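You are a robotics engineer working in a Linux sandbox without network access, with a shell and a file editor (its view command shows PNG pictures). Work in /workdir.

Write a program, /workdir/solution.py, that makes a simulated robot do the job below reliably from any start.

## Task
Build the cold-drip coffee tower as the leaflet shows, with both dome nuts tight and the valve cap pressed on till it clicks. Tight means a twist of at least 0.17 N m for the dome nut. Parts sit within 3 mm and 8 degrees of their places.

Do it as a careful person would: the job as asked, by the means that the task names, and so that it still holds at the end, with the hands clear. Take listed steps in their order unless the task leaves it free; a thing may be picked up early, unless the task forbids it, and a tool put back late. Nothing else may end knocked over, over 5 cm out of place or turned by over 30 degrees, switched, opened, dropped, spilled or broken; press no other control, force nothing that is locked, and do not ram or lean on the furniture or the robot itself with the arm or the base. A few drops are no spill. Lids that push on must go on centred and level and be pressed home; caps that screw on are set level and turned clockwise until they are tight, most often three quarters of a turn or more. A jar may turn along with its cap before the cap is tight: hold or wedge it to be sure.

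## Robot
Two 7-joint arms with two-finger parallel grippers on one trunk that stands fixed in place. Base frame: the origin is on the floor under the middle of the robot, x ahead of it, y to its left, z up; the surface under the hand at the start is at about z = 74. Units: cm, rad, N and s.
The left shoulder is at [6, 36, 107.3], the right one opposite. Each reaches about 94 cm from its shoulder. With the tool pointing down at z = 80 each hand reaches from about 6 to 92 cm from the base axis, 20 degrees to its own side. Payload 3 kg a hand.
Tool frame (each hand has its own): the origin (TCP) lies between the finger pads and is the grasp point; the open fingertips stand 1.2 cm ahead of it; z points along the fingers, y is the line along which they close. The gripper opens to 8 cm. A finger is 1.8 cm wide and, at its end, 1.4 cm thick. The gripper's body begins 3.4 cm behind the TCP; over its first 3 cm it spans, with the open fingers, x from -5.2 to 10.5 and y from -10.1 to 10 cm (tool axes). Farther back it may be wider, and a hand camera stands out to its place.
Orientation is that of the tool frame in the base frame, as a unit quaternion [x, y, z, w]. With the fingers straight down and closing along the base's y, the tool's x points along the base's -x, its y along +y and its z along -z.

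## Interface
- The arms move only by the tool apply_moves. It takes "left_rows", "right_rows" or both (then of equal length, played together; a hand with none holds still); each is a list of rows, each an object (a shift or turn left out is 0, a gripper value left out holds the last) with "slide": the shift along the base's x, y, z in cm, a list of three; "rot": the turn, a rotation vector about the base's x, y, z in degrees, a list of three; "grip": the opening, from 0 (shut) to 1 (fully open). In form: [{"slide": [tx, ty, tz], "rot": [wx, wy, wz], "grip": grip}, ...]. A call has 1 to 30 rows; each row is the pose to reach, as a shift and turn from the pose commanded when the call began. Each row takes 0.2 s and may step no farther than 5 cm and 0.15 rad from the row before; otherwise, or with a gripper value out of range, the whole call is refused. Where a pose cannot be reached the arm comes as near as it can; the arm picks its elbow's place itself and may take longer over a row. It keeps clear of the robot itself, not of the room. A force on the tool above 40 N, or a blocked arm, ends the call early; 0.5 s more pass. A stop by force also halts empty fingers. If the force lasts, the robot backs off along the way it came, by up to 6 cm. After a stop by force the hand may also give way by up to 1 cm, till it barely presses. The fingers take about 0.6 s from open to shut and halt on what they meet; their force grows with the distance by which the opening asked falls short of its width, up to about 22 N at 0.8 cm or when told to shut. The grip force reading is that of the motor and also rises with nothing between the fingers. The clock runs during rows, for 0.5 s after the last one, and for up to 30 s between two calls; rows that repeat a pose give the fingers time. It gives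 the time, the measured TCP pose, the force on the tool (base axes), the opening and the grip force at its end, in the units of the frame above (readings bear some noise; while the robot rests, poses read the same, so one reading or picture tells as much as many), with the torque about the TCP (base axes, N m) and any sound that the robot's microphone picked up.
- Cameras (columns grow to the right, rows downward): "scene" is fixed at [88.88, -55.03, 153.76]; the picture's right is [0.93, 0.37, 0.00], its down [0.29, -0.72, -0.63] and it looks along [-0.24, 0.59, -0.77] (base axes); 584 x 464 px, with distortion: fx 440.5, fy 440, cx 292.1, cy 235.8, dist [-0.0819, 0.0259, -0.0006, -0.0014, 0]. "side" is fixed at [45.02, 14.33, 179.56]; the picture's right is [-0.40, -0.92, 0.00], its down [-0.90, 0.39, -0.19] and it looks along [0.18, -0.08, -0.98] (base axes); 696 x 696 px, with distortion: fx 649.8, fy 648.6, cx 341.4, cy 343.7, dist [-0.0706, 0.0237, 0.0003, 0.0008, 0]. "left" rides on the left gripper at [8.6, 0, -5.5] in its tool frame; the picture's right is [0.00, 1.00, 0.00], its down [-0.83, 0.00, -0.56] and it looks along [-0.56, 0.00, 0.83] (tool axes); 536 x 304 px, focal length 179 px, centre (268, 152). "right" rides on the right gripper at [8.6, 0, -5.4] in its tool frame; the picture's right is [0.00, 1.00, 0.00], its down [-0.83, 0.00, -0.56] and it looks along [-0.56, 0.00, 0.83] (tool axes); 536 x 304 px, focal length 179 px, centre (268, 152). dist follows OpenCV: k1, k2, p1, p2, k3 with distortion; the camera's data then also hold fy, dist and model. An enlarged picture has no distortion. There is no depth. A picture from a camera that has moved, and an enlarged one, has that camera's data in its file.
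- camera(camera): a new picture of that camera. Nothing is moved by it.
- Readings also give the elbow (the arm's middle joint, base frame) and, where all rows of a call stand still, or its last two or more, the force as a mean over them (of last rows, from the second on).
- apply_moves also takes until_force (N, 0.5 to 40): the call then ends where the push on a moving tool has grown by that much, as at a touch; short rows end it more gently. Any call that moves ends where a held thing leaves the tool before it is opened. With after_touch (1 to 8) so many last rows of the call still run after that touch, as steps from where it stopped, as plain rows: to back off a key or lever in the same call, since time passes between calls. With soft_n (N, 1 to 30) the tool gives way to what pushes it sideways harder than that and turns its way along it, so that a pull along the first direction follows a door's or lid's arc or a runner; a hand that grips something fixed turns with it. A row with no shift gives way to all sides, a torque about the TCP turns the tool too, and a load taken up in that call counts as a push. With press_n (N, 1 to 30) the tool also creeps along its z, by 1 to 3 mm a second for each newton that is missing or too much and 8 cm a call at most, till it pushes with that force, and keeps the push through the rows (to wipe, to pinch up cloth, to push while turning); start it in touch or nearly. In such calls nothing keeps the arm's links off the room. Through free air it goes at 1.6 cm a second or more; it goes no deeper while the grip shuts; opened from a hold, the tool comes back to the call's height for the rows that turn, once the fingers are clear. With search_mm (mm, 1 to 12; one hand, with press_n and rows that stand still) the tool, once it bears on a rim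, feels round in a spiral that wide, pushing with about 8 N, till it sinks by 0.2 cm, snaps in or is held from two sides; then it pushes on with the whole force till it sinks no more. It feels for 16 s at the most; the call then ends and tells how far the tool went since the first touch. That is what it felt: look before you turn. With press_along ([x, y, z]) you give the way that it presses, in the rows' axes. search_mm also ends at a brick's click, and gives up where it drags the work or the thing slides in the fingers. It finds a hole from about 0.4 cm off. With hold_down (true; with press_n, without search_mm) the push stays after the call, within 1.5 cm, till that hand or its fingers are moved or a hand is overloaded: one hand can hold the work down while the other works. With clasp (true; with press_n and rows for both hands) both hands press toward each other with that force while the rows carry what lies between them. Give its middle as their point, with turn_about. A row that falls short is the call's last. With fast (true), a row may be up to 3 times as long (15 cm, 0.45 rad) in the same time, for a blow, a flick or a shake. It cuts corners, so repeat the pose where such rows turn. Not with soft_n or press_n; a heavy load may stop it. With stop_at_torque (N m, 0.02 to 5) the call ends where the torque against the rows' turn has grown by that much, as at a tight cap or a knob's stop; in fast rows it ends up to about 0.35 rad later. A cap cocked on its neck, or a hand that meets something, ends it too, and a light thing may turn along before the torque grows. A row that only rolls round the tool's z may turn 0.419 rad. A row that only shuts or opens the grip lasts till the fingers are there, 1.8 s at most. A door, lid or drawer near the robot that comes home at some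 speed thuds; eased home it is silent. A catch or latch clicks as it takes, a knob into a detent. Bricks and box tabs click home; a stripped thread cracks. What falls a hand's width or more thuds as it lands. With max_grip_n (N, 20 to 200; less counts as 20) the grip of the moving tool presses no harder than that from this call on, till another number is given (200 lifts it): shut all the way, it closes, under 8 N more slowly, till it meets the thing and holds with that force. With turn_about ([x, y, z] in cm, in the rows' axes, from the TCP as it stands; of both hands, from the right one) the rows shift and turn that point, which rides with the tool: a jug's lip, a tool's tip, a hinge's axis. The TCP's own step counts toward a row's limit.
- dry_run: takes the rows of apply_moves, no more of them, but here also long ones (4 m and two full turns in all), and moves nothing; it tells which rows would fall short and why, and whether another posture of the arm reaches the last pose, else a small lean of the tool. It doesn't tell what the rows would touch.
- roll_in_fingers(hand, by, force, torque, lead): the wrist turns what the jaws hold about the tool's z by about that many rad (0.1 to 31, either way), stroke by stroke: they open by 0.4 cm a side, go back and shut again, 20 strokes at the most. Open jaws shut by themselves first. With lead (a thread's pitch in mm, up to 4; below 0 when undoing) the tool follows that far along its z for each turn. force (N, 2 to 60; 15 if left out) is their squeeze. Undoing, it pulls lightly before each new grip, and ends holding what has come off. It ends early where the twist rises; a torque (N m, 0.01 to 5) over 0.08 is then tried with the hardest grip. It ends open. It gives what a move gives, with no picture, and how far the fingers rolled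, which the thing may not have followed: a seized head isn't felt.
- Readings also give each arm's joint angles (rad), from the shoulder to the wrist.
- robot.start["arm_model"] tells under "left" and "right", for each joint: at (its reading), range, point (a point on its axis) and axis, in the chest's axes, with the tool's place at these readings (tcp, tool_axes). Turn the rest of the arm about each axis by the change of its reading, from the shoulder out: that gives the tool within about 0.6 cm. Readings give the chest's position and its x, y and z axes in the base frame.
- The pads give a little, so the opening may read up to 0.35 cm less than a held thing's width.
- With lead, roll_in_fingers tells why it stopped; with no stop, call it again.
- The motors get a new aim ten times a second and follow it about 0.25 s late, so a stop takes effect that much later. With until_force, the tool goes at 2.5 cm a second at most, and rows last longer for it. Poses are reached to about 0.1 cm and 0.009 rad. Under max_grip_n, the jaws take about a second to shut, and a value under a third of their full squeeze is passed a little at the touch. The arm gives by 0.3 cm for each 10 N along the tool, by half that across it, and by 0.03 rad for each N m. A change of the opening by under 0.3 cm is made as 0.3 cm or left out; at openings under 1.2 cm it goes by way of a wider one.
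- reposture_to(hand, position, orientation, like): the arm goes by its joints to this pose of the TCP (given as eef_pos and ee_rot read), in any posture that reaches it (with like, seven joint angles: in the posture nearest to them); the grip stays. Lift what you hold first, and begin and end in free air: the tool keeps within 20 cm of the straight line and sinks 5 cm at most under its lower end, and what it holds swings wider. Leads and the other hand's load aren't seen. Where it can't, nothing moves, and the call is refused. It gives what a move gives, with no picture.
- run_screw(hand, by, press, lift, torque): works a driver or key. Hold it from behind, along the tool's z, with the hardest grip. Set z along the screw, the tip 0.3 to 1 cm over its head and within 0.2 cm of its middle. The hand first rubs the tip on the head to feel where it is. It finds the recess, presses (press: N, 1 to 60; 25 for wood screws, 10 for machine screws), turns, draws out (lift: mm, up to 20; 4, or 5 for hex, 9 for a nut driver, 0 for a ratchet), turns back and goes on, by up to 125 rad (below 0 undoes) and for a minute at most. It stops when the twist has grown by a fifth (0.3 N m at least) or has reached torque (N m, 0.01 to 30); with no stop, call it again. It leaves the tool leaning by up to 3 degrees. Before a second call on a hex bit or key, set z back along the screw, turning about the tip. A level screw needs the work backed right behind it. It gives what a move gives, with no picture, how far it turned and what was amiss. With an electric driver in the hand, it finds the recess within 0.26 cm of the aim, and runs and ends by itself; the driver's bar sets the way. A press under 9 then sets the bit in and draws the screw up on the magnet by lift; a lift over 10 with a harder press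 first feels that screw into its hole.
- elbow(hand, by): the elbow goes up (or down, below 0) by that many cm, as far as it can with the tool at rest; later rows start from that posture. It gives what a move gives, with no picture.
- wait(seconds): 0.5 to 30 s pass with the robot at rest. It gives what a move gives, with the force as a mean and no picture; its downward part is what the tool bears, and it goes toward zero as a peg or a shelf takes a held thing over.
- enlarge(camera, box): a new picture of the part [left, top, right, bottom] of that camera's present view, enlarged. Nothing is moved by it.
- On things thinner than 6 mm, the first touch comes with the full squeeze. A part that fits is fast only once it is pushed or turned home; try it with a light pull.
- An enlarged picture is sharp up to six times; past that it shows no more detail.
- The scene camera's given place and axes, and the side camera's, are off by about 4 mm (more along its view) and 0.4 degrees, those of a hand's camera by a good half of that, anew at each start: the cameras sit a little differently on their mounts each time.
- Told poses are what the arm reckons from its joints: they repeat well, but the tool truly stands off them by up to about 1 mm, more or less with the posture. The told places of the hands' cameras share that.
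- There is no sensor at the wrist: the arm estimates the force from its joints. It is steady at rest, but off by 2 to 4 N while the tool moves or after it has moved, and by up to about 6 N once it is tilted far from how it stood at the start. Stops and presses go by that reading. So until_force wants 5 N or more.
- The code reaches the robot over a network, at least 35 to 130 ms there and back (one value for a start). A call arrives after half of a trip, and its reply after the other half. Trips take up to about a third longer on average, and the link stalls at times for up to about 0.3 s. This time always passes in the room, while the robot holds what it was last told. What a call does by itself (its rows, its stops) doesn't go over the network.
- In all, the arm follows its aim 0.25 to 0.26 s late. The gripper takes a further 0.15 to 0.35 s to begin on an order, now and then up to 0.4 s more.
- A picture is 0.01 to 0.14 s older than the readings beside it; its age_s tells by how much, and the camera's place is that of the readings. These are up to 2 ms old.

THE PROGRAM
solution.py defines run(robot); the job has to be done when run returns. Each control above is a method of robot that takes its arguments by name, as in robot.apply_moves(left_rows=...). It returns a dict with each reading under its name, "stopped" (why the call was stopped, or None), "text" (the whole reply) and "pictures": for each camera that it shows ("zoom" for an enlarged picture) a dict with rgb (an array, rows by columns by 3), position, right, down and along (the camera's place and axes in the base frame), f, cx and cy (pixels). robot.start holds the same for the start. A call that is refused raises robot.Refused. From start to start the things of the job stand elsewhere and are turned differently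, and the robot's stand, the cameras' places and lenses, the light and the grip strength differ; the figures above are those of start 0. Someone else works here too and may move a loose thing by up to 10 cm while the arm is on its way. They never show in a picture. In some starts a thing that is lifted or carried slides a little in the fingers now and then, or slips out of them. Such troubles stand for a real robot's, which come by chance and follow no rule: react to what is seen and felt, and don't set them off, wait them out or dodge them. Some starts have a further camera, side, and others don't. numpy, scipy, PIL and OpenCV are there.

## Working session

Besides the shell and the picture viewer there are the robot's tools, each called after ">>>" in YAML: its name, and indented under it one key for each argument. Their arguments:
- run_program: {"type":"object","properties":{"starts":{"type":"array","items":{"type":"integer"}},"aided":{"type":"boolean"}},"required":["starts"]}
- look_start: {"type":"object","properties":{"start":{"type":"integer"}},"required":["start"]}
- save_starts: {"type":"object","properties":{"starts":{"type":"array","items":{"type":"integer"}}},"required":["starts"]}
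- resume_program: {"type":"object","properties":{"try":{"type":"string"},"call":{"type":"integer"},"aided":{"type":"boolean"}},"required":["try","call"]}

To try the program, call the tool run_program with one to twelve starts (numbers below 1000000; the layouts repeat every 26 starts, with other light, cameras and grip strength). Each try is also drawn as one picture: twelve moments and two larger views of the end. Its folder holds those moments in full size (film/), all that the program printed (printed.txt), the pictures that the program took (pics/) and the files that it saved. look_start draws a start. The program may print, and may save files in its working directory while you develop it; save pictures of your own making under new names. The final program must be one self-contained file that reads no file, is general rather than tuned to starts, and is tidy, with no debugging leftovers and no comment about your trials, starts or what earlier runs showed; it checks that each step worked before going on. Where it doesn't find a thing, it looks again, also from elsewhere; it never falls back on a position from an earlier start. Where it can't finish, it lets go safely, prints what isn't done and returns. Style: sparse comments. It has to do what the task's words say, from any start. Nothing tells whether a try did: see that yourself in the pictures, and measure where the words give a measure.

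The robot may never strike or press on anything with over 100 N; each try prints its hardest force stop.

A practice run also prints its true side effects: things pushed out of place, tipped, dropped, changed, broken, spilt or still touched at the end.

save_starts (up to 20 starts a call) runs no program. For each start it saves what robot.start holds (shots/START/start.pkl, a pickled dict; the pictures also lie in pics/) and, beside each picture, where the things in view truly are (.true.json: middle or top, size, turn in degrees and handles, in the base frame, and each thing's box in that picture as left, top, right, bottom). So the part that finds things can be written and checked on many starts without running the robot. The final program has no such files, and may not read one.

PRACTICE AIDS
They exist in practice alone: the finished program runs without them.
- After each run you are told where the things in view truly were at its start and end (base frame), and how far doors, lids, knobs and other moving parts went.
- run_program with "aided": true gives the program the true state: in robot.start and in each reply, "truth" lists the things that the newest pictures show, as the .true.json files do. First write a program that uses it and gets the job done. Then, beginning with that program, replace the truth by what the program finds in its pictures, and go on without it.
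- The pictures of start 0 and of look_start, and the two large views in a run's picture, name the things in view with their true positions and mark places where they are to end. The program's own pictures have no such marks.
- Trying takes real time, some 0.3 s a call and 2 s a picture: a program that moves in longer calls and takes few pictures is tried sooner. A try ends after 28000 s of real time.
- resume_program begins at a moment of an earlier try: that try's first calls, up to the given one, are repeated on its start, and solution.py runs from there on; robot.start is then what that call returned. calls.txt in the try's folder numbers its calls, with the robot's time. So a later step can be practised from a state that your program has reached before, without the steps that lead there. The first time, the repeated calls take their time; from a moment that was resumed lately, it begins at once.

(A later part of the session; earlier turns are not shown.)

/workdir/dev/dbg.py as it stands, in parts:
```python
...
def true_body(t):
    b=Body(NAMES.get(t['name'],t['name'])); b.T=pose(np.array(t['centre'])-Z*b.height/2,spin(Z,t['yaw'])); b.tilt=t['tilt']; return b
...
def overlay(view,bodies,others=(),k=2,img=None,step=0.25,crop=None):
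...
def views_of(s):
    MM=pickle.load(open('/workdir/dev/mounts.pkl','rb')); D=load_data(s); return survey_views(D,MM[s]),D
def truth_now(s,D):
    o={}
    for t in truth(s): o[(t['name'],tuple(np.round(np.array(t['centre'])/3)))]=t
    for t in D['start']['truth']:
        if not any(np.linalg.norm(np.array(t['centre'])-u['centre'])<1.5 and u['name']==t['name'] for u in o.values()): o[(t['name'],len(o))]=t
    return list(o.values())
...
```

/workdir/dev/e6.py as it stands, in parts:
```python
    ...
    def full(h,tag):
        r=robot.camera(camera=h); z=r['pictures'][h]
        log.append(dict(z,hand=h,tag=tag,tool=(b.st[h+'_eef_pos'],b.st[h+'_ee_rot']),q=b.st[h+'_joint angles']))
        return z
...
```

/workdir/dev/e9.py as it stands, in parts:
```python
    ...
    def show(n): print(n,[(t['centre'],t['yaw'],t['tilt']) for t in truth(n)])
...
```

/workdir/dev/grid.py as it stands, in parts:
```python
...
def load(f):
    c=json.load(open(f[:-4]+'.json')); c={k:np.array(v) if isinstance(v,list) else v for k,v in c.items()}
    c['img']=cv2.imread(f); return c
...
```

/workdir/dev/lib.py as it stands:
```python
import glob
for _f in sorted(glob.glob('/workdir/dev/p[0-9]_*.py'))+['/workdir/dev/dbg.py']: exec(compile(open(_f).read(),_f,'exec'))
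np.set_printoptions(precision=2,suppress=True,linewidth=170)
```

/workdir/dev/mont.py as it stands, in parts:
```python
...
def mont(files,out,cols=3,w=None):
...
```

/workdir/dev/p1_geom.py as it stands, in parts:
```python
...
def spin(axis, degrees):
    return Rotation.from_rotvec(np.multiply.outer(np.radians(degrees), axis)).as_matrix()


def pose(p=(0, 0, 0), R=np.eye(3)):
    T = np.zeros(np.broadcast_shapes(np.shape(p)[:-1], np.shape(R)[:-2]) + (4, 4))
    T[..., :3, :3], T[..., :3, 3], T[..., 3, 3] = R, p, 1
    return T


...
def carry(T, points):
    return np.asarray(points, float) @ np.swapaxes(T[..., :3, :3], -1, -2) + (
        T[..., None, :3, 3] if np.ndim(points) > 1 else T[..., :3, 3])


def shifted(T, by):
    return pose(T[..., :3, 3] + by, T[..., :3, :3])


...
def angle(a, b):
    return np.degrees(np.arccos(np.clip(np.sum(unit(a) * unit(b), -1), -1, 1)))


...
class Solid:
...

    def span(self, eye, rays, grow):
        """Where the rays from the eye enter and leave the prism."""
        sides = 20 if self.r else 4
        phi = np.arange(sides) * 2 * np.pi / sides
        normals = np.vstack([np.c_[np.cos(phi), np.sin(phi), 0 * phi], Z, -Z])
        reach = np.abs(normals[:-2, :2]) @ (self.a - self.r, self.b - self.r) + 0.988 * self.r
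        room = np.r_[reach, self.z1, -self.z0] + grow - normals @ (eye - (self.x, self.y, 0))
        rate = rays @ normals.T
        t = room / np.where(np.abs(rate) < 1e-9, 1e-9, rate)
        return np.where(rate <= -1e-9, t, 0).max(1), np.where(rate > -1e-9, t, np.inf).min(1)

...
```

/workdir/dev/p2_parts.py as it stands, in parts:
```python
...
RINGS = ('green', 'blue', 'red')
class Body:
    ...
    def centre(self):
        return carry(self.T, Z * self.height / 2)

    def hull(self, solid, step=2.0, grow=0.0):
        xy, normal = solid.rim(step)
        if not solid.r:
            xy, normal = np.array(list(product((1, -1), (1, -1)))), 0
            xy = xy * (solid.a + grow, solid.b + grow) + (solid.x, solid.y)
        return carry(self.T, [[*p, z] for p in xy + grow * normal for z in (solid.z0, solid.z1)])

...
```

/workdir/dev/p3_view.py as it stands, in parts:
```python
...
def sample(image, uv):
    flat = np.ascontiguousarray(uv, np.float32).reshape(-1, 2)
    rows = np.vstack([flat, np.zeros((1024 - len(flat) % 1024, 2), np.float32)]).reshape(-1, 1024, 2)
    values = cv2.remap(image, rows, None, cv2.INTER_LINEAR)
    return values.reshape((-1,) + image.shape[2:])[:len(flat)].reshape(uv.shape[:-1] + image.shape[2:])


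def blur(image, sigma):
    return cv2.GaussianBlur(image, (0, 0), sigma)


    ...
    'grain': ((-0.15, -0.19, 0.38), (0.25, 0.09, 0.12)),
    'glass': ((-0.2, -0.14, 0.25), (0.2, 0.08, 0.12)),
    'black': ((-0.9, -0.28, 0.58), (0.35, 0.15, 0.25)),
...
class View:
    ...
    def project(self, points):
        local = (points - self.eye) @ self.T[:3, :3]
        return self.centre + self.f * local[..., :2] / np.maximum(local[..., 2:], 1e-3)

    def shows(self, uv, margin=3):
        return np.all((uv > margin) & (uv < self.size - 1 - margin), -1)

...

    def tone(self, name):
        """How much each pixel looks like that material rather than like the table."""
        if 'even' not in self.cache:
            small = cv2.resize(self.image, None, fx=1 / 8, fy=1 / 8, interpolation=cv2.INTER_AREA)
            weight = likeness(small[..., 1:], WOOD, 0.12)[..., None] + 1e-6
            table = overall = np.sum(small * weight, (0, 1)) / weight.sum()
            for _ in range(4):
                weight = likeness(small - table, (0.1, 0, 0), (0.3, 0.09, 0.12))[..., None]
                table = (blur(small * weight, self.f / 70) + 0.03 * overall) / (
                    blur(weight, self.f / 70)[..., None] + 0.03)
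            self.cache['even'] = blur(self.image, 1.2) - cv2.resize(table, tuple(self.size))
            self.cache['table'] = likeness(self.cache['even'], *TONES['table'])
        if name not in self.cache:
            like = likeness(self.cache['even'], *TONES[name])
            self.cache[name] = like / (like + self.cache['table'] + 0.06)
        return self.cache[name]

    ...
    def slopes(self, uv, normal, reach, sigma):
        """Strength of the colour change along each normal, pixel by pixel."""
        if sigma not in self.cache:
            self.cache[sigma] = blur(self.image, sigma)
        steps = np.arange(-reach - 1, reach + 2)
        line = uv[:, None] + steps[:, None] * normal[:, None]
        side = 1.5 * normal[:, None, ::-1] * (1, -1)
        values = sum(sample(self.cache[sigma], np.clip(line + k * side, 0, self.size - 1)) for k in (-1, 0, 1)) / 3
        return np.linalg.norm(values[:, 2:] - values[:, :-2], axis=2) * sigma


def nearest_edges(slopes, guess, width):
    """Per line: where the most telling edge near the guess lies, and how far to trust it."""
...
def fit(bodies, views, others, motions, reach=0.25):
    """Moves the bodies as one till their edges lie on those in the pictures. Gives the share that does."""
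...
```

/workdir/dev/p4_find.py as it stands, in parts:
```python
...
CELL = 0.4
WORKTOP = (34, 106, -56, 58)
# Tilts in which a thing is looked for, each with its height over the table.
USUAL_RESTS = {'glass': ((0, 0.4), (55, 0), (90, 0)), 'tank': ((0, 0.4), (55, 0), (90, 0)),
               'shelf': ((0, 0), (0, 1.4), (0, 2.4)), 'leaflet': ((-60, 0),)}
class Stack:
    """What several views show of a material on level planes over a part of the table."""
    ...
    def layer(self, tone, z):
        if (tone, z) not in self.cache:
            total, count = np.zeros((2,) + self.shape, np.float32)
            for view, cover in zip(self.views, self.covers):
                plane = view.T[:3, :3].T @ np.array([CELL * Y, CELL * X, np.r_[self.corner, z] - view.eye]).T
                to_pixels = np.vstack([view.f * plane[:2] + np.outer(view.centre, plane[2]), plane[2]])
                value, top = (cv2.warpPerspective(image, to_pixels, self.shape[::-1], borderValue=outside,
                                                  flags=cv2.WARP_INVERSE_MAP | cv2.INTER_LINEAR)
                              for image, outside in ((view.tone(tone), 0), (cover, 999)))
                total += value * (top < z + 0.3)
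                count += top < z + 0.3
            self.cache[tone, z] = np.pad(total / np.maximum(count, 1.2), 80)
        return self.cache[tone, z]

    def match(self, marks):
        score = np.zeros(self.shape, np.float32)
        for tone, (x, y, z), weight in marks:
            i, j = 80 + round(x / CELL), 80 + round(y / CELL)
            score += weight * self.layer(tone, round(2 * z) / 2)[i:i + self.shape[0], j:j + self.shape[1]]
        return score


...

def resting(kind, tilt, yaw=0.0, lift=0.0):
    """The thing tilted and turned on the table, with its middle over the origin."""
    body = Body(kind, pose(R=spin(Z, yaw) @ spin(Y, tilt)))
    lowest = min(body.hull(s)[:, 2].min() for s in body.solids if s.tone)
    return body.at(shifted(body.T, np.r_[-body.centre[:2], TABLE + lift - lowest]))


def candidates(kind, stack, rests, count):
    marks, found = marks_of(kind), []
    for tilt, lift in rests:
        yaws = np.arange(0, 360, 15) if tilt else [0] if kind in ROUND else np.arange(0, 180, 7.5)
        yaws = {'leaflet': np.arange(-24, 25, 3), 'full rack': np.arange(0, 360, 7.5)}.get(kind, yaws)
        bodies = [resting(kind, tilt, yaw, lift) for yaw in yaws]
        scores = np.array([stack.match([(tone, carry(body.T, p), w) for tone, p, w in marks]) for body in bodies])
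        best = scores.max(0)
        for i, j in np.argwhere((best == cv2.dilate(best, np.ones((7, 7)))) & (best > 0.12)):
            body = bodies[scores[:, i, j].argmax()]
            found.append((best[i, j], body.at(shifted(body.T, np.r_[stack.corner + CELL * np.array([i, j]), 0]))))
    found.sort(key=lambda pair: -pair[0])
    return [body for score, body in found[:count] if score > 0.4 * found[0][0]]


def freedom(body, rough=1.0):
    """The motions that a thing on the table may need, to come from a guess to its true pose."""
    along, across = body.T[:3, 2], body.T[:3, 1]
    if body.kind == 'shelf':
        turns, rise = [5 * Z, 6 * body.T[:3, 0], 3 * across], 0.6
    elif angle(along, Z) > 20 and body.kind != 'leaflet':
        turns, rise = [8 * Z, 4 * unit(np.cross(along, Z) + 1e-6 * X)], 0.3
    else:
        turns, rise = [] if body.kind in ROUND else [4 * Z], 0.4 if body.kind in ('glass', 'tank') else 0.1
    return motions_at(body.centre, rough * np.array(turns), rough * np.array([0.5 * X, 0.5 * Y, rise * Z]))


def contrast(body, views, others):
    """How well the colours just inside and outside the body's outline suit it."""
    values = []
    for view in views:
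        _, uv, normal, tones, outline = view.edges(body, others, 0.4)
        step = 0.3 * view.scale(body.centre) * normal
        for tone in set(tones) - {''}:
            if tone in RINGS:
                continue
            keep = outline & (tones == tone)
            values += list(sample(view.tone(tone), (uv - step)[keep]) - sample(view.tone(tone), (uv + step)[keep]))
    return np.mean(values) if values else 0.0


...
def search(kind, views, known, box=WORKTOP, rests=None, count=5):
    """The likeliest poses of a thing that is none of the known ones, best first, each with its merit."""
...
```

View /workdir/v/a.png

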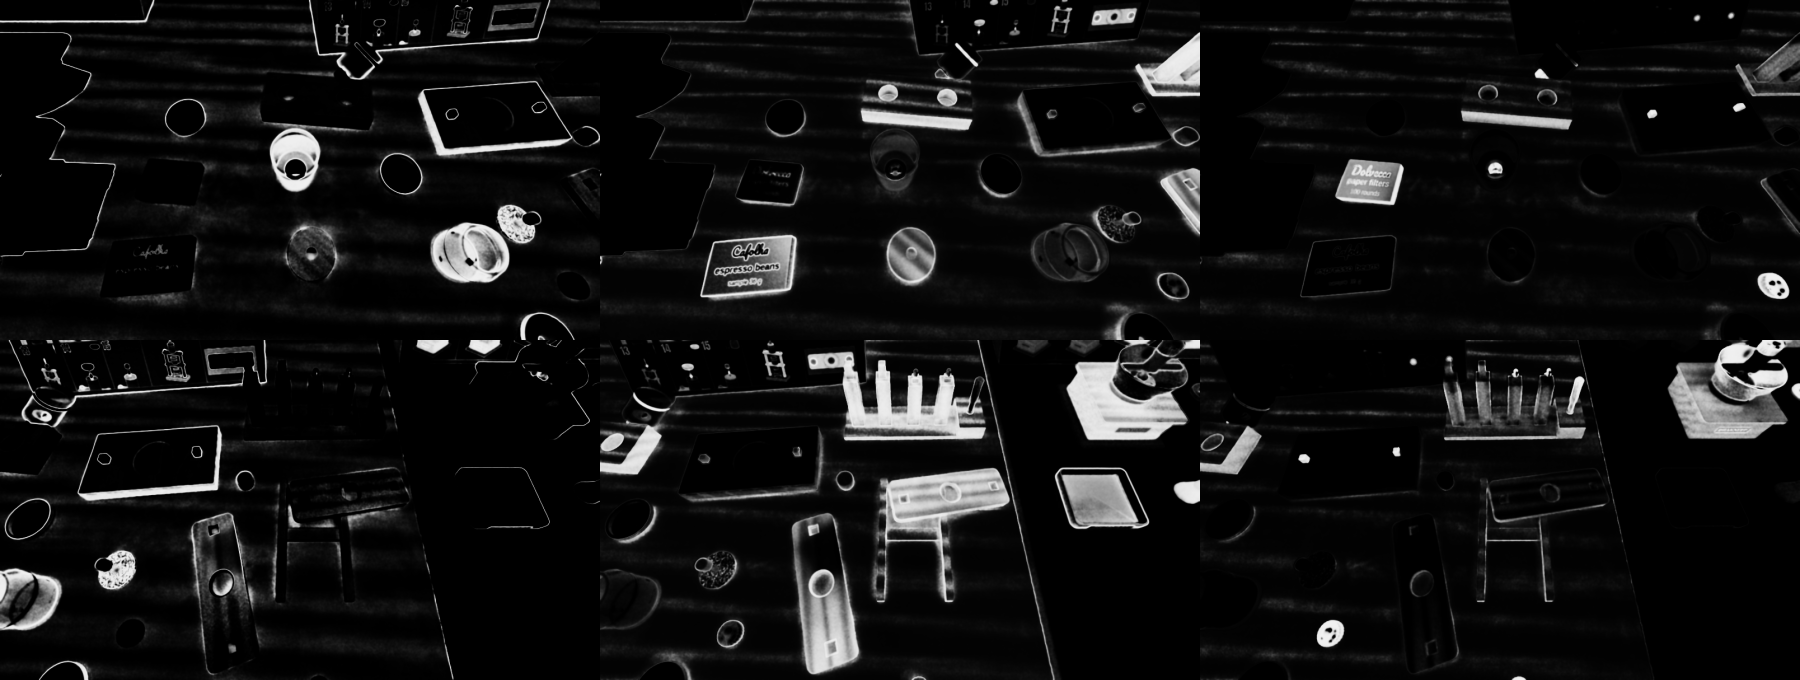

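```bash
cd /workdir; python3 - <<'E'
s=open('dev/p3_view.py').read()
s=s.replace("'glass': ((-0.2, -0.14, 0.25), (0.2, 0.08, 0.12)),","'glass': ((-0.22, -0.2, 0.38), (0.2, 0.12, 0.2)),")
open('dev/p3_view.py','w').write(s)
s=open('dev/p4_find.py').read()
a=s.index('    def match(self'); b=s.index('def resting')
s=s[:a]+'''    def match(self, T, marks):
        """For every shift over the table, how well all of a thing's colours show."""
        total = 0
        for tone, share, points, weights in marks:
            score = np.zeros(self.shape, np.float32)
            for (x, y, z), weight in zip(carry(T, points).tolist(), weights):
                i, j = 80 + round(x / CELL), 80 + round(y / CELL)
                score += weight * self.layer(tone, round(2 * z) / 2)[i:i + self.shape[0], j:j + self.shape[1]]
            total += share * np.sqrt(np.maximum(score, 0))
        return np.square(total)


def marks_of(kind):
    """Points just inside and just outside a thing, which should and should not have its colour."""
    marks, solids = [], [s for s in SHAPES[kind] if s.tone and s.edges]
    sizes = np.array([np.sqrt((s.a + s.b) * max(s.z1 - s.z0, 2.0)) for s in solids])
    for s, share in zip(solids, sizes / sizes.sum()):
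        xy, normal = (part[::2 if s.r == s.a else 1] for part in s.rim(2.0))
        zs = np.arange(s.z1 - min(0.25, (s.z1 - s.z0) / 2), s.z0, -2.5)
        inset = 0.05 if s.tone in RINGS else min(0.45, 0.6 * s.a)
        points = np.array([[*p, z] for offset in (-inset, 0.8) for p in xy + offset * normal for z in zs])
        marks.append((s.tone, float(share), points, (np.repeat([2, -2], len(points) // 2) / len(points)).tolist()))
    return marks


'''+s[b:]
s=s.replace("stack.match([(tone, carry(body.T, p), w) for tone, p, w in marks])","stack.match(body.T, marks)")
s=s.replace("(best > 0.12)","(best > 0.08)")
open('dev/p4_find.py','w').write(s)
E
cat > dev/t4.py <<'E'
exec(open('/workdir/dev/lib.py').read())
for s in map(int,sys.argv[1:]):
    V,D=views_of(s); B=[true_body(t) for t in truth_now(s,D)]; known=[]; line=''; t=time.time()
    for kind in ('base','full rack','leaflet','shelf','shelf','holder','tank','glass','flask','lid','filter','sieve','funnel','cap','nut','nut'):
        F=search(kind,V,known)
        def err(b):
            e=[np.linalg.norm(b.centre-o.centre) for o in B if o.kind==kind]; return min(e) if e else -1
        F.sort(key=lambda p:-(p[0][0]+p[0][1]))
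        if not F: line+=' %s NONE'%kind; continue
        m,b=F[0]; e=err(b); rest=[p for p in F if np.linalg.norm(p[1].centre-b.centre)>3]
        line+=' %s %d+%d%s/%d%s'%(kind[:5],m[0]*100,m[1]*100,'' if m[2] is None else 'r%d'%(m[2]*100),100*sum(rest[0][0][:2]) if rest else 0,' E%.1f'%e if e>.35 and kind!='nut' else '')
        known.append(b)
    print(s,'%.0fs'%(time.time()-t),line,flush=True)
    mont([overlay(V[i],known,k=1,step=.4)[::-1,::-1] for i in (4,5,2,1)],'v/s%d.png'%s,2)
E
export OMP_NUM_THREADS=1 OPENBLAS_NUM_THREADS=1; (python3 dev/t4.py 0 1 2 3 4 5 6 7 8 9 > v/o1.txt &  python3 dev/t4.py 10 11 12 13 14 15 16 17 18 19 > v/o2.txt; wait); cat v/o1.txt v/o2.txt
```

```text
0 12s  base 57+80/0 full  50+68/25 leafl 82+82/118 shelf 66+53/67 shelf 66+53/67 holde 32+32/47 tank 46+72r59/82 glass 42+76r36/102 flask 40+75r57/33 lid 55+62/44 filte 52+88/0 sieve 55+73/118 funne 70+88/143 cap 63+81/49 nut 44+88/122 nut 44+88/122
1 14s  base 50+77/0 full  62+59/40 leafl 82+73/12 shelf 70+60/88 shelf 44+44/49 E0.4 holde 56+40/67 tank 48+79r63/91 glass 47+41r84/55 flask 45+76r53/0 lid 65+45/29 filte 57+88/119 sieve 58+69/98 funne 62+86/147 cap 68+73/52 nut 47+88/134 nut 44+90/45
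2 14s  base 56+82/0 full  47+67/72 leafl 85+85/142 shelf 68+47/94 shelf 68+47/94 holde 51+48/77 tank 40+78r58/63 glass 40+77r41/72 flask 39+81r63/38 lid 45+30/37 filte 58+90/32 sieve 48+78/98 funne 69+90/136 cap 60+81/47 nut 40+85/124 nut 38+85/62
3 13s  base 48+81/0 full  56+65/77 leafl 54+65/20 shelf 59+45/87 shelf 59+45/87 holde 46+42/40 tank 35+49r60/56 glass 34+68r42/65 flask 40+73r63/0 lid 53+52/29 filte 48+88/0 sieve 56+75/110 funne 62+87/121 cap 52+70/62 nut 52+88/140 nut 51+88/55
4 13s  base 52+80/0 full  52+59/27 leafl 72+61/17 shelf 60+46/47 shelf 61+46/47 holde 54+46/50 tank 39+55r69/60 glass 42+74r38/46 flask 40+81r60/42 lid 46+34/40 filte 53+87/38 sieve 59+78/117 funne 77+87/135 cap 68+78/55 nut 58+90/131 nut 44+87/54
5 13s  base 46+74/0 full  55+60/29 leafl 82+70/18 shelf 70+41/57 shelf 70+41/57 holde 50+38/66 tank 38+64r62/61 glass 38+67r42/65 flask 38+65r41/50 lid 51+33/15 filte 57+89/0 sieve 53+56/106 funne 63+79/115 cap 56+77/54 nut 59+89/131 nut 39+91/58
6 13s  base 60+78/0 full  58+61/87 leafl 88+85/134 shelf 74+50/106 shelf 74+50/106 holde 54+41/36 tank 44+68r57/48 glass 44+67r50/81 flask 42+77r58/0 lid 60+50/33 filte 63+89/91 sieve 62+88/126 E57.2 funne 73+88/144 E78.2 cap 62+79/43 nut 51+87/130 nut 41+88/58
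7 13s  base 52+69/24 full  62+55/73 leafl 89+69/125 shelf 78+55/124 shelf 78+55/124 holde 34+22/43 tank 44+57r67/58 glass 41+71r59/104 flask 48+68r56/0 lid 61+54/56 filte 65+87/0 sieve 57+68/117 funne 78+87/125 cap 67+76/111 nut 53+88/137 nut 47+90/71
8 15s  base 52+74/44 full  58+57/76 leafl 77+86/117 shelf 72+48/120 shelf 72+48/120 holde 31+22/53 tank 43+75r60/35 glass 46+66r43/69 flask 45+70r55/0 lid 58+43/47 filte 55+89/133 sieve 54+67/114 funne 69+87/130 cap 65+76/48 nut 46+88/130 nut 46+88/130
9 13s  base 54+79/0 full  56+62/27 leafl 75+73/99 shelf 70+38/40 shelf 70+38/46 holde 50+37/50 tank 48+70r65/61 glass 40+70r40/99 flask 41+72r61/45 lid 59+46/29 filte 59+88/38 sieve 55+66/98 funne 65+86/98 cap 69+81/51 nut 49+88/137 nut 49+88/137
10 13s  base 53+75/0 full  64+58/41 leafl 89+78/130 shelf 78+42/119 shelf 78+42/119 holde 44+22/53 tank 43+60r64/48 glass 42+63r74/59 flask 47+78r58/0 lid 61+57/43 filte 62+89/0 sieve 61+74/104 funne 78+89/144 cap 73+74/89 nut 54+87/138 nut 54+87/138
11 13s  base 49+71/0 full  51+60/23 leafl 80+80/131 shelf 70+57/50 shelf 70+57/50 holde 36+23/50 tank 41+56r47/84 glass 46+77r36/39 flask 48+73r60/37 lid 55+41/39 filte 59+88/46 sieve 60+80/115 E26.5 funne 76+85/130 cap 71+81/42 nut 44+90/132 nut 44+90/132
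12 12s  base 47+79/0 full  60+56/77 leafl 72+86/98 shelf 65+50/114 shelf 65+50/114 holde 51+45/34 tank 46+70r50/75 glass 43+66r36/90 E0.6 flask 45+78r60/41 lid 58+57/41 filte 63+88/0 sieve 51+64/107 funne 74+88/133 cap 53+73/45 nut 41+89/128 nut 39+89/52
13 13s  base 52+76/0 full  56+62/80 leafl 79+71/15 shelf 70+43/57 shelf 70+43/57 holde 31+37/62 tank 42+60r67/43 glass 36+73r50/51 flask 45+69r57/0 lid 62+47/45 filte 62+89/0 sieve 49+80/119 E27.8 funne 60+87/133 cap 66+70/99 nut 53+81/132 nut 44+87/61
14 12s  base 55+70/0 full  66+56/50 leafl 85+77/116 shelf 78+42/70 shelf 78+42/70 holde 40+20/36 tank 43+74r55/57 glass 47+60r48/45 flask 45+76r61/0 lid 67+53/38 filte 65+84/138 sieve 56+74/105 funne 73+85/145 cap 77+57/48 nut 53+89/137 nut 51+85/55
15 13s  base 53+87/69 full  53+63/76 leafl 61+75/113 shelf 80+50/63 shelf 80+50/63 holde 43+44/71 tank 36+76r51/43 glass 39+72r43/7 flask 36+82r65/0 lid 52+47/41 filte 54+87/0 sieve 91+91/117 E33.2 funne 68+89/134 cap 58+77/56 nut 48+87/124 nut 48+87/124
16 13s  base 57+75/0 full  61+60/76 leafl 89+79/138 shelf 70+44/89 shelf 70+44/89 holde 54+38/69 tank 48+66r60/72 glass 37+66r24/27 flask 47+77r62/35 lid 52+50/45 filte 59+86/0 sieve 61+66/119 funne 65+88/147 cap 72+80/41 nut 51+90/140 nut 51+90/140
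17 14s  base 53+73/0 full  48+58/40 leafl 78+74/130 shelf 60+50/110 shelf 59+50/49 holde 33+34/46 tank 41+77r47/52 glass 35+73r40/49 flask 36+75r61/0 lid 52+52/40 filte 54+90/139 sieve 51+72/117 funne 63+88/132 cap 59+77/55 nut 36+87/124 nut 39+84/59
18 13s  base 45+51/0 full  56+59/73 leafl 60+86/92 shelf 67+52/99 shelf 67+52/99 holde 35+30/48 tank 41+62r53/30 glass 30+48r63/50 flask 40+74r56/0 lid 43+55/42 filte 78+71/121 E48.7 sieve 46+70/108 funne 67+84/124 cap 53+62/57 nut 54+87/119 nut 53+87/119
19 12s  base 54+71/0 full  61+57/72 leafl 85+87/128 shelf 73+48/97 shelf 73+48/97 holde 33+31/56 tank 49+73r55/48 glass 34+62r52/64 flask 43+71r58/0 lid 67+61/42 filte 61+88/0 sieve 57+73/106 funne 77+86/148 cap 80+63/60 nut 51+90/137 nut 52+84/61
```

```bash
cd /workdir; python3 - <<'E'
s=open('dev/p4_find.py').read()
s=s.replace('''                total += value * (top < z + 0.3)
                count += top < z + 0.3''','''                total += value * (top < z - 0.1)
                count += top < z - 0.1''')
a=s.index('def contrast'); 
s=s[:a]+'''def merit(body, views, others):
    """How well the pictures bear the body out, by its edges and its colours: about 1 where it truly is."""
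    edges, colours, ring = [], [], [0.0]
    for view in views:
        scale = view.scale(body.centre)
        points, uv, normal, tones, outline = view.edges(body, others, 0.3)
        slopes = view.slopes(uv, normal, 8, 1.4 if scale > 25 else 0.9)
        edges += list(nearest_edges(slopes, np.zeros(len(uv)), np.full(len(uv), max(0.07 * scale, 1.0)))[1])
        for tone in set(tones) - {''}:
            if tone in RINGS:
                ring.append(np.mean(sample(view.tone(tone), (uv - 0.2 * scale * normal)[tones == tone])))
            else:
                inside, outside = (sample(view.tone(tone), uv + way * scale * normal) for way in (-0.3, 0.3))
                colours += list((inside - outside)[outline & (tones == tone)])
    if not colours:
        return 0.0
    seen = min(1.0, len(edges) / len(body.edges(views[0].eye, 0.3)[0]))
    ringed = min(1.0, 0.3 + 3 * max(ring)) if any(s.tone in RINGS for s in body.solids) else 1.0
    return seen * ringed * (np.mean(edges) + 0.7 * np.mean(colours))


def search(kind, views, known, box=WORKTOP, rests=None, count=5):
    """The likeliest poses of a thing that is none of the known ones, best first, each with its merit."""
    found = []
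    for body in candidates(kind, Stack(views, known, box), rests or USUAL_RESTS.get(kind, ((0, 0),)), count):
        near = sorted((view for view in views if view.shows(view.project(body.centre), -20 * body.radius)),
                      key=lambda view: np.linalg.norm(view.eye - body.centre))[:4]
        others = [o for o in known if np.linalg.norm(o.centre - body.centre) < o.radius + body.radius + 12]
        fit([body], near, others, freedom(body), 0.5)
        fit([body], near, others, freedom(body, 0.5), 0.2)
        if all(o.distance(body.centre) > 0.3 for o in others):
            found.append((merit(body, near, others), body))
    return sorted(found, key=lambda pair: -pair[0])
'''
open('dev/p4_find.py','w').write(s)
s=open('dev/p1_geom.py').read()
s=s.replace('''    def span(self''','''    def distance(self, points):
        d = np.abs(points[..., :2] - (self.x, self.y)) - (self.a - self.r, self.b - self.r)
        side = np.hypot(*np.moveaxis(np.maximum(d, 0), -1, 0)) + np.minimum(d.max(-1), 0) - self.r
        end = np.maximum(self.z0 - points[..., 2], points[..., 2] - self.z1)
        return np.hypot(np.maximum(side, 0), np.maximum(end, 0)) + np.minimum(np.maximum(side, end), 0)

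    def span(self''')
open('dev/p1_geom.py','w').write(s)
s=open('dev/p2_parts.py').read()
s=s.replace('''    def hull(self''','''    def distance(self, points):
        local = (points - self.T[:3, 3]) @ self.T[:3, :3]
        return np.min([solid.distance(local) for solid in self.solids], 0)

    def hull(self''')
open('dev/p2_parts.py','w').write(s)
E
cat > dev/t4.py <<'E'
exec(open('/workdir/dev/lib.py').read())
for s in map(int,sys.argv[1:]):
    V,D=views_of(s); B=[true_body(t) for t in truth_now(s,D)]; known=[]; line=''; t=time.time()
    for kind in ('base','full rack','leaflet','shelf','shelf','holder','tank','glass','flask','lid','sieve','funnel','filter','cap','nut','nut'):
        F=search(kind,V,known)
        if not F: line+=' %s NONE'%kind; continue
        m,b=F[0]; rest=[p for p in F if np.linalg.norm(p[1].centre-b.centre)>3]
        C=[o for o in B if o.kind==kind]; e=-1
        if C:
            o=min(C,key=lambda o:np.linalg.norm(b.centre-o.centre)); e=np.linalg.norm(b.centre-o.centre); dt=angle(b.T[:3,2],Z)-o.tilt
            if e<3: B.remove(o)
        line+=' %s %d/%d%s'%(kind[:4],m*100,100*rest[0][0] if rest else 0,' E%.1f,%d'%(e,dt) if (e>.35 or e>0 and abs(dt)>3) and kind!='nut' else '')
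        known.append(b)
    print(s,'%.0fs'%(time.time()-t),line,flush=True); pickle.dump([(b.kind,b.T) for b in known],open('dev/found%d.pkl'%s,'wb'))
    mont([overlay(V[i],known,k=1,step=.4)[::-1,::-1] for i in (4,5,2,1)],'v/s%d.png'%s,2)
E
cat > dev/all4.sh <<'E'
export OMP_NUM_THREADS=1 OPENBLAS_NUM_THREADS=1; (python3 dev/t4.py 0 1 2 3 4 5 6 7 8 9 > v/o1.txt &  python3 dev/t4.py 10 11 12 13 14 15 16 17 18 19 > v/o2.txt; wait); cat v/o1.txt v/o2.txt
E
sh dev/all4.sh
```

```text
0 12s  base 119/0 full 104/25 leaf 134/92 shel 108/60 shel 60/53 E38.8,11 hold 33/0 tank 102/59 glas 99/92 flas 98/22 lid 105/32 siev 110/99 funn 138/71 filt 121/0 cap 130/46 nut 112/104 nut 104/58
1 13s  base 111/0 full 109/40 leaf 108/15 shel 118/80 shel 80/32 E0.4,-5 hold 89/54 tank 108/33 glas 79/37 flas 105/0 lid 103/29 siev 111/84 funn 131/62 filt 125/13 cap 127/48 nut 116/114 nut 114/42
2 13s  base 119/0 full 100/66 leaf 147/119 shel 105/90 shel 90/40 hold 92/58 tank 101/49 glas 99/26 flas 102/24 lid 74/12 siev 107/85 funn 138/58 filt 126/29 cap 126/42 nut 105/104 nut 104/59
3 12s  base 112/0 full 106/70 leaf 107/22 shel 96/84 shel 84/0 hold 82/23 tank 75/34 glas 88/29 flas 98/0 lid 97/29 siev 112/93 funn 128/58 filt 117/0 cap 109/40 nut 121/119 nut 119/55
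4 12s  base 114/0 full 99/28 leaf 122/16 shel 98/43 shel 43/37 E48.6,8 hold 37/9 tank 83/54 glas 98/39 flas 104/27 lid 81/35 siev 118/98 funn 142/81 filt 123/36 cap 130/49 nut 126/110 nut 110/53
5 12s  base 106/0 full 103/31 leaf 137/19 shel 103/56 shel 56/42 E0.4,-3 hold 84/62 tank 88/48 glas 90/75 flas 90/41 lid 81/24 siev 98/90 funn 122/76 filt 127/0 cap 118/49 nut 128/110 nut 110/53
6 13s  base 121/0 full 106/79 leaf 120/89 shel 112/99 shel 99/41 hold 90/33 tank 98/47 glas 96/36 flas 102/0 lid 102/62 siev 108/88 funn 123/65 filt 132/46 cap 126/39 nut 119/109 nut 109/57
7 13s  base 107/27 full 105/68 leaf 95/72 shel 120/113 shel 113/63 hold 53/52 tank 89/24 glas 97/25 flas 100/0 lid 107/43 siev 109/99 funn 142/46 filt 132/0 cap 130/30 nut 120/115 nut 115/65
8 13s  base 111/40 full 102/69 leaf 120/84 shel 111/108 shel 108/69 hold 83/51 tank 102/21 glas 98/64 flas 100/0 lid 95/67 siev 106/95 funn 136/46 filt 128/18 cap 127/32 nut 116/113 nut 113/59
9 12s  base 116/0 full 105/32 leaf 138/89 shel 101/37 shel 42/37 E51.5,6 hold 49/11 tank 102/54 glas 94/42 flas 99/39 lid 99/28 siev 107/84 funn 134/71 filt 128/36 cap 131/48 nut 117/115 nut 115/51
10 12s  base 113/0 full 109/40 leaf 110/85 shel 111/109 shel 109/0 hold 44/39 tank 100/42 glas 94/45 flas 106/0 lid 108/66 siev 117/90 funn 146/81 filt 131/0 cap 132/39 nut 120/117 nut 117/65
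11 12s  base 106/0 full 98/27 leaf 138/112 shel 116/46 shel 46/38 E50.7,11 hold 56/23 tank 87/67 glas 106/30 flas 104/31 lid 92/37 siev 101/84 funn 141/61 filt 125/42 cap 135/38 nut 115/109 nut 109/52
12 11s  base 109/0 full 104/70 leaf 116/76 shel 104/103 shel 103/53 hold 90/33 tank 100/56 glas 96/73 E0.6,0 flas 105/34 lid 105/40 siev 102/90 funn 142/51 filt 130/0 cap 111/41 nut 110/109 nut 109/47
13 13s  base 113/0 full 105/72 leaf 132/19 shel 105/50 shel 50/49 E56.7,-6 hold 38/38 tank 90/35 glas 94/23 flas 98/0 lid 102/42 siev 105/97 funn 130/35 filt 130/0 cap 123/72 nut 118/111 nut 111/53
14 11s  base 111/0 full 110/47 leaf 138/93 shel 111/44 shel 44/34 E1.6,-6 hold 39/36 tank 99/41 glas 93/40 flas 103/0 lid 111/39 siev 114/90 funn 137/81 filt 131/51 cap 123/39 nut 121/119 nut 119/49
15 13s  base 120/67 full 102/68 leaf 126/103 shel 117/59 shel 59/29 E1.1,-15 hold 81/59 tank 94/35 glas 95/8 flas 100/0 lid 92/30 siev 102/95 funn 135/34 filt 121/0 cap 120/38 nut 117/106 nut 106/50
16 12s  base 115/0 full 108/71 leaf 150/119 shel 105/80 shel 80/43 E0.2,-12 hold 88/37 tank 100/61 glas 91/14 flas 106/29 lid 95/52 siev 111/100 funn 132/54 filt 121/0 cap 134/41 nut 120/119 nut 119/48
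17 13s  base 110/0 full 96/37 leaf 88/75 shel 102/102 shel 102/46 hold 55/29 tank 101/32 glas 93/30 flas 94/0 lid 96/39 siev 106/99 funn 130/70 filt 122/22 cap 121/50 nut 105/104 nut 104/52
18 12s  base 87/0 full 103/67 leaf 106/66 shel 108/93 shel 93/37 hold 35/35 tank 91/27 glas 71/44 E0.2,-3 flas 97/0 lid 89/44 siev 100/91 funn 130/62 filt 105/11 cap 103/34 nut 121/102 nut 102/66
19 11s  base 110/0 full 106/69 leaf 109/83 shel 111/91 shel 91/48 hold 66/62 tank 105/29 glas 82/50 flas 100/0 lid 116/25 siev 112/91 funn 142/62 filt 129/0 cap 131/53 nut 123/119 nut 119/66
```

```bash
cd /workdir; cat > dev/t5.py <<'E'
exec(open('/workdir/dev/lib.py').read())
ims=[]
for a in sys.argv[1:]:
    s,kind=a.split(':'); s=int(s); V,D=views_of(s); K=[Body(k,T) for k,T in pickle.load(open('dev/found%d.pkl'%s,'rb'))]
    b=[b for b in K if b.kind==kind][0]; c=b.centre
    v=min([v for v in V if v.shows(v.project(c),60)],key=lambda v:np.linalg.norm(v.eye-c))
    im=overlay(v,K,k=1.5,step=.4); u,w=(v.project(c)*1.5).astype(int)
    im=np.ascontiguousarray(cv2.copyMakeBorder(im,300,300,300,300,0)[w+70:w+530,u+30:u+570][::-1,::-1]); cv2.putText(im,a,(4,20),0,.7,(0,255,255),2); ims.append(im)
mont(ims,'v/a.png',3)
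E
python3 dev/t5.py 0:shelf 4:shelf 14:shelf 15:shelf 4:holder 13:holder
```

```text
(no output)
```

View /workdir/v/a.png

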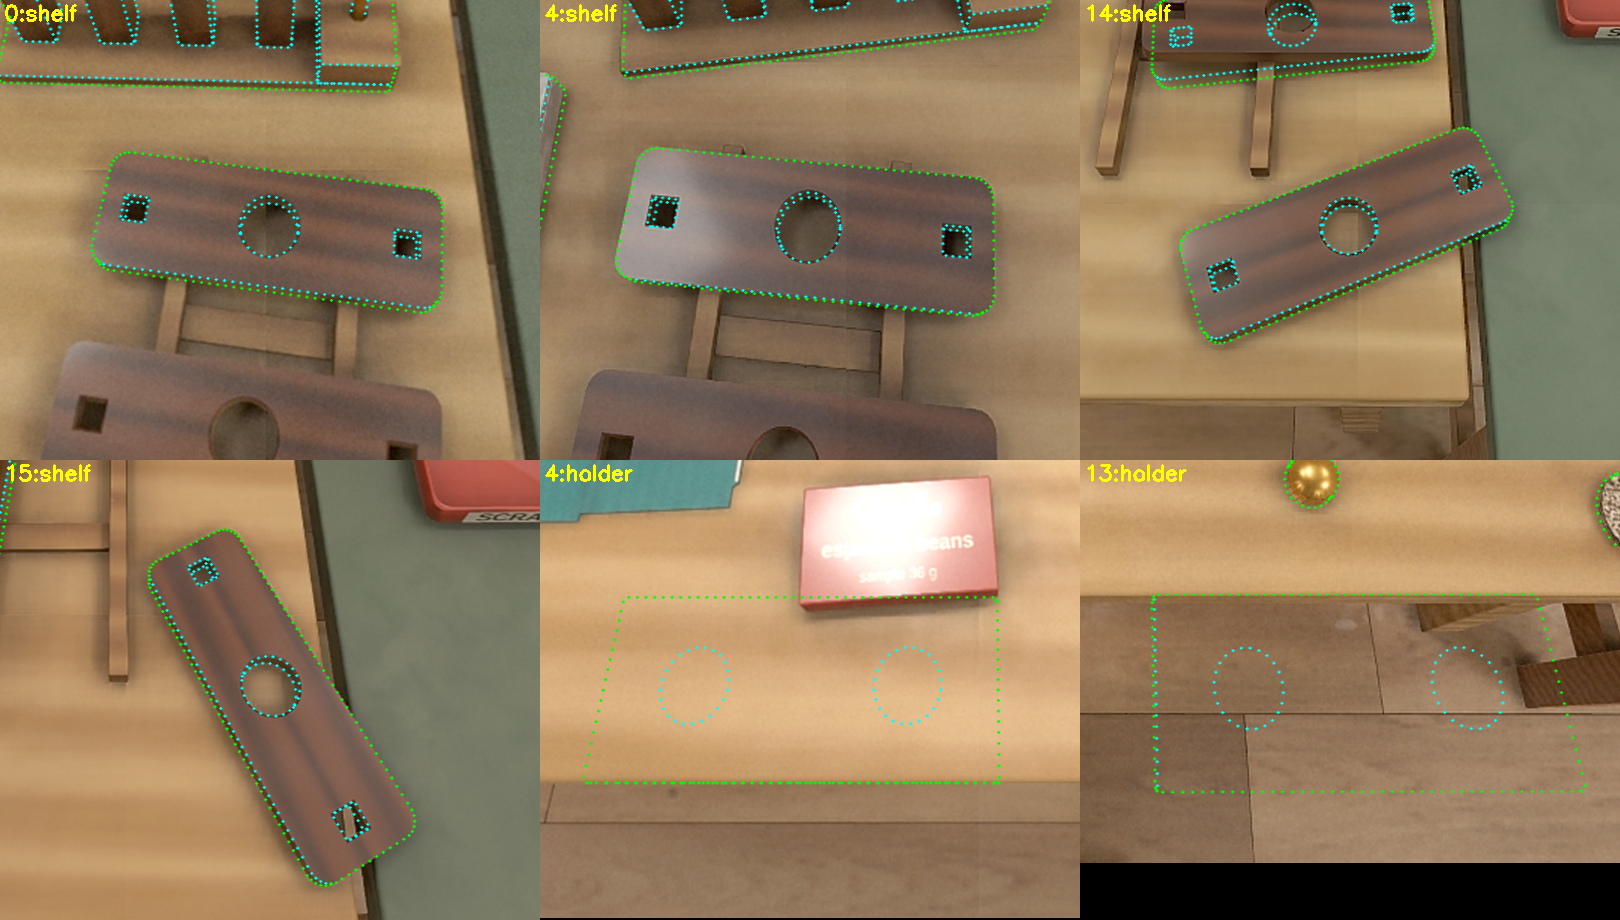

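```bash
cd /workdir; python3 - <<'E'
s=open('dev/p4_find.py').read()
a=s.index('# Tilts in which'); b=s.index('def freedom')
s=s[:a]+'''# The ways in which things are first looked for: roll, pitch and height over the table.
UPRIGHT = ((0, 0, 0),)
VESSEL_RESTS = ((0, 0, 0.4), (0, 55, 0), (0, 90, 0))
USUAL_RESTS = {'glass': VESSEL_RESTS, 'tank': VESSEL_RESTS, 'leaflet': ((0, -60, 0),),
               'shelf': ((0, 0, 0), (0, 0, 1.4), (0, 8, 0), (20, 0, 0))}


class Stack:
    """What several views show on level planes over a part of the table: materials and edges."""
    MARGIN = 80

    def __init__(self, views, known, box):
        self.views, self.covers, self.cache = views, [view.cover(known) for view in views], {}
        self.corner = np.array([box[0], box[2]], float)
        self.shape = int((box[1] - box[0]) / CELL), int((box[3] - box[2]) / CELL)

    def level(self, view, image, z, outside=0):
        plane = view.T[:3, :3].T @ np.array([CELL * Y, CELL * X, np.r_[self.corner, z] - view.eye]).T
        to_pixels = np.vstack([view.f * plane[:2] + np.outer(view.centre, plane[2]), plane[2]])
        return cv2.warpPerspective(image, to_pixels, self.shape[::-1], borderValue=outside,
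                                   flags=cv2.WARP_INVERSE_MAP | cv2.INTER_LINEAR)

    def layer(self, tone, z):
        if (tone, z) not in self.cache:
            total, count = 0, np.zeros(self.shape, np.float32)
            for view, cover in zip(self.views, self.covers):
                seen = cv2.erode(np.uint8(self.level(view, cover, z, 999) < z - 0.1), None)
                if tone == 'edge':
                    down, across = np.gradient(self.level(view, view.smooth(2.0), z), axis=(0, 1))
                    value = np.sum(np.square(down + 1j * across), 2)
                    value /= np.abs(value) + 0.07 ** 2
                else:
                    value = self.level(view, view.tone(tone), z)
                total, count = total + value * seen, count + seen
            self.cache[tone, z] = np.pad(total / np.maximum(count, 1.2), self.MARGIN)
        return self.cache[tone, z]

    def match(self, T, marks):
        """For every shift over the table, how well all that marks a thing shows."""
        total = 0
        for tone, share, points, weights in marks:
            if tone == 'edge':
                weights = np.square(weights @ T[:2, :3].T @ (1, -1j)) / len(weights)
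            score = 0
            for (x, y, z), weight in zip(carry(T, points).tolist(), weights.tolist()):
                i, j = self.MARGIN + round(x / CELL), self.MARGIN + round(y / CELL)
                score += weight * self.layer(tone, round(2 * z) / 2)[i:i + self.shape[0], j:j + self.shape[1]]
            total += share * np.sqrt(np.maximum(score.real, 0))
        return np.square(total / sum(mark[1] for mark in marks))


def marks_of(kind):
    """A thing's upper edges, and points just inside and outside it that should and should not have its colour."""
    marks = []
    for s in SHAPES[kind]:
        if s.tone and s.edges:
            share = np.sqrt((s.a + s.b) * max(s.z1 - s.z0, 2.0)).item()
            xy, normal = (part[::2 if s.r == s.a else 1] for part in s.rim(2.0))
            zs = np.arange(s.z1 - min(0.25, (s.z1 - s.z0) / 2), s.z0, -2.5)
            inset = 0.05 if s.tone in RINGS else min(0.45, 0.6 * s.a)
            points = np.array([[*p, z] for offset in (-inset, 0.8) for p in xy + offset * normal for z in zs])
            marks.append((s.tone, share, points, np.repeat([2, -2], len(points) // 2) / len(points)))
            if s.a > 2 and not s.clear:
                xy, normal = np.hstack([rim.rim(2.0) for rim in (s,) + s.holes])
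                marks.append(('edge', 2 * share, np.insert(xy, 2, s.z1, 1), np.insert(normal, 2, 0, 1)))
    return marks


def resting(kind, rest, yaw):
    """The thing at rest on the table, with its middle over the origin."""
    roll, pitch, lift = rest
    body = Body(kind, pose(R=spin(Z, yaw) @ spin(Y, pitch) @ spin(X, roll)))
    lowest = min(body.hull(s)[:, 2].min() for s in body.solids if s.tone)
    return body.at(shifted(body.T, np.r_[-body.centre[:2], TABLE + lift - lowest]))


def candidates(kind, stack, rests, count):
    marks, found = marks_of(kind), []
    for rest in rests:
        if kind in ROUND:
            yaws = np.arange(0, 360, 15) if rest[1] % 180 else [0]
        else:
            yaws = np.arange(0, 360 if any(rest[:2]) or kind == 'full rack' else 180, 6)
        bodies = [resting(kind, rest, yaw) for yaw in (np.arange(-24, 25, 3) if kind == 'leaflet' else yaws)]
        scores = np.array([stack.match(body.T, marks) for body in bodies])
        best = scores.max(0)
        for i, j in np.argwhere((best == cv2.dilate(best, np.ones((9, 9)))) & (best > 0.06)):
            body = bodies[scores[:, i, j].argmax()]
            found.append((best[i, j], body.at(shifted(body.T, np.r_[stack.corner + CELL * np.array([i, j]), 0]))))
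    found.sort(key=lambda pair: -pair[0])
    return [body for score, body in found[:count] if score > 0.4 * found[0][0]]


'''+s[b:]
s=s.replace("USUAL_RESTS.get(kind, ((0, 0),))","USUAL_RESTS.get(kind, UPRIGHT)").replace("count=5","count=7")
s=s.replace('''        fit([body], near, others, freedom(body), 0.5)
        fit([body], near, others, freedom(body, 0.5), 0.2)
''','''        for reach in (0.5, 0.3):
            fit([body], near, others, freedom(body), reach)
''')
open('dev/p4_find.py','w').write(s)
s=open('dev/p3_view.py').read()
s=s.replace('''    def tone(self, name):''','''    def smooth(self, sigma):
        if sigma not in self.cache:
            self.cache[sigma] = blur(self.image, sigma)
        return self.cache[sigma]

    def tone(self, name):''')
s=s.replace('''        if sigma not in self.cache:
            self.cache[sigma] = blur(self.image, sigma)
        steps''','''        steps''').replace("sample(self.cache[sigma], np.clip","sample(self.smooth(sigma), np.clip")
s=s.replace("self.cache['even'] = blur(self.image, 1.2) -","self.cache['even'] = self.smooth(1.4) -")
open('dev/p3_view.py','w').write(s)
E
sh dev/all4.sh
```

```text
0 18s  base 118/0 full 104/71 leaf 133/85 shel 108/90 shel 90/45 hold 89/42 tank 102/59 glas 99/91 flas 98/21 lid 109/42 siev 111/99 funn 138/43 filt 121/0 cap 130/50 nut 112/107 nut 107/59
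1 16s  base 111/0 full 109/54 leaf 108/71 shel 118/112 shel 112/0 hold 89/47 tank 108/39 glas 79/33 flas 105/0 lid 104/52 siev 111/84 funn 131/39 filt 126/13 cap 128/48 nut 116/114 nut 114/69
2 16s  base 119/0 full 101/67 leaf 146/0 shel 105/90 shel 90/58 hold 91/35 tank 101/49 glas 99/42 flas 102/25 lid 74/34 siev 108/85 funn 138/40 filt 127/14 cap 126/46 nut 105/104 nut 104/59
3 16s  base 112/0 full 107/70 leaf 106/80 shel 96/84 shel 84/56 hold 83/35 tank 75/34 glas 88/32 flas 98/0 lid 98/38 siev 113/93 funn 128/43 filt 116/17 cap 109/59 nut 121/120 nut 120/57
4 17s  base 113/0 full 100/64 leaf 122/70 shel 98/80 shel 80/61 hold 94/39 tank 83/53 glas 98/39 flas 105/27 lid 80/47 siev 118/99 funn 142/45 filt 123/12 cap 131/49 nut 126/110 nut 110/53
5 17s  base 105/0 full 103/57 leaf 136/111 shel 104/83 shel 84/51 hold 84/19 tank 88/47 glas 90/73 flas 91/41 E0.4,0 lid 82/43 siev 98/91 funn 122/45 filt 128/35 cap 118/48 nut 128/110 nut 110/58
6 17s  base 120/0 full 106/73 leaf 120/90 shel 112/99 shel 99/31 hold 90/40 tank 98/50 glas 96/35 flas 102/0 lid 103/40 siev 106/87 funn 124/42 filt 132/17 cap 126/45 nut 119/109 nut 109/64
7 21s  base 107/0 full 106/69 leaf 94/74 shel 120/113 shel 113/0 hold 85/53 tank 89/48 glas 97/33 flas 100/0 lid 107/61 siev 110/99 funn 143/36 filt 132/9 cap 130/35 nut 120/115 nut 115/70
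8 20s  base 110/0 full 103/70 leaf 119/85 shel 111/108 shel 108/0 hold 84/61 tank 103/27 glas 98/65 flas 100/0 lid 96/57 siev 106/96 funn 136/51 filt 128/16 cap 127/33 nut 116/114 nut 114/67
9 19s  base 116/0 full 106/70 leaf 137/96 shel 101/91 shel 91/51 hold 84/38 tank 102/53 glas 94/42 flas 99/40 lid 99/44 siev 107/85 funn 134/53 filt 128/63 cap 131/60 nut 117/115 nut 115/52
10 17s  base 113/0 full 110/71 leaf 110/84 shel 111/110 shel 110/0 hold 85/44 tank 101/42 glas 94/41 flas 107/0 lid 109/45 siev 118/91 funn 146/32 filt 131/19 cap 132/39 nut 121/117 nut 117/67
11 16s  base 106/0 full 99/65 leaf 137/107 shel 116/91 shel 91/0 hold 77/39 tank 89/66 glas 106/22 flas 105/32 lid 93/54 siev 102/85 funn 141/34 filt 126/60 cap 135/40 nut 115/114 nut 114/56
12 18s  base 109/0 full 104/71 leaf 116/76 shel 104/103 shel 103/36 hold 95/47 tank 100/52 glas 95/79 E0.6,0 flas 105/30 lid 106/43 siev 103/92 funn 143/40 filt 130/18 cap 111/42 nut 110/108 nut 108/53
13 17s  base 112/0 full 105/73 leaf 131/110 shel 105/102 shel 102/31 hold 88/40 tank 90/36 glas 99/29 flas 98/0 lid 102/42 siev 105/89 funn 130/41 filt 131/30 cap 123/73 nut 119/111 nut 111/51
14 17s  base 110/0 full 110/74 leaf 138/94 shel 111/94 shel 94/0 hold 83/44 tank 99/26 glas 93/40 flas 104/0 lid 112/40 siev 115/90 funn 137/41 filt 131/0 cap 123/39 nut 125/119 nut 119/80
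15 17s  base 119/53 full 103/62 leaf 125/96 shel 117/94 shel 94/0 hold 81/35 tank 95/35 glas 95/19 flas 100/0 lid 93/41 siev 102/95 funn 135/35 filt 121/23 cap 120/42 nut 117/108 nut 108/55
16 19s  base 115/0 full 109/71 leaf 149/112 shel 110/105 shel 105/44 hold 88/38 tank 100/61 glas 91/38 E0.4,0 flas 106/0 lid 95/51 siev 111/100 funn 132/45 filt 125/16 cap 134/50 nut 120/119 nut 119/49
17 19s  base 110/0 full 97/63 leaf 88/70 shel 102/102 shel 102/0 hold 81/46 tank 100/45 glas 93/32 flas 94/0 lid 96/55 siev 106/99 funn 131/40 filt 122/26 cap 121/50 nut 111/104 nut 104/49
18 19s  base 87/0 full 103/67 leaf 106/62 shel 109/93 shel 93/0 hold 65/35 tank 91/37 glas 72/43 E0.2,-3 flas 97/0 lid 86/39 siev 100/91 funn 130/36 filt 106/0 cap 103/34 nut 121/102 nut 102/67
19 17s  base 109/0 full 106/66 leaf 109/80 shel 111/91 shel 91/0 hold 80/63 tank 106/28 glas 82/49 flas 101/0 lid 117/48 siev 113/91 funn 142/34 filt 130/0 cap 131/53 nut 124/120 nut 120/69
```

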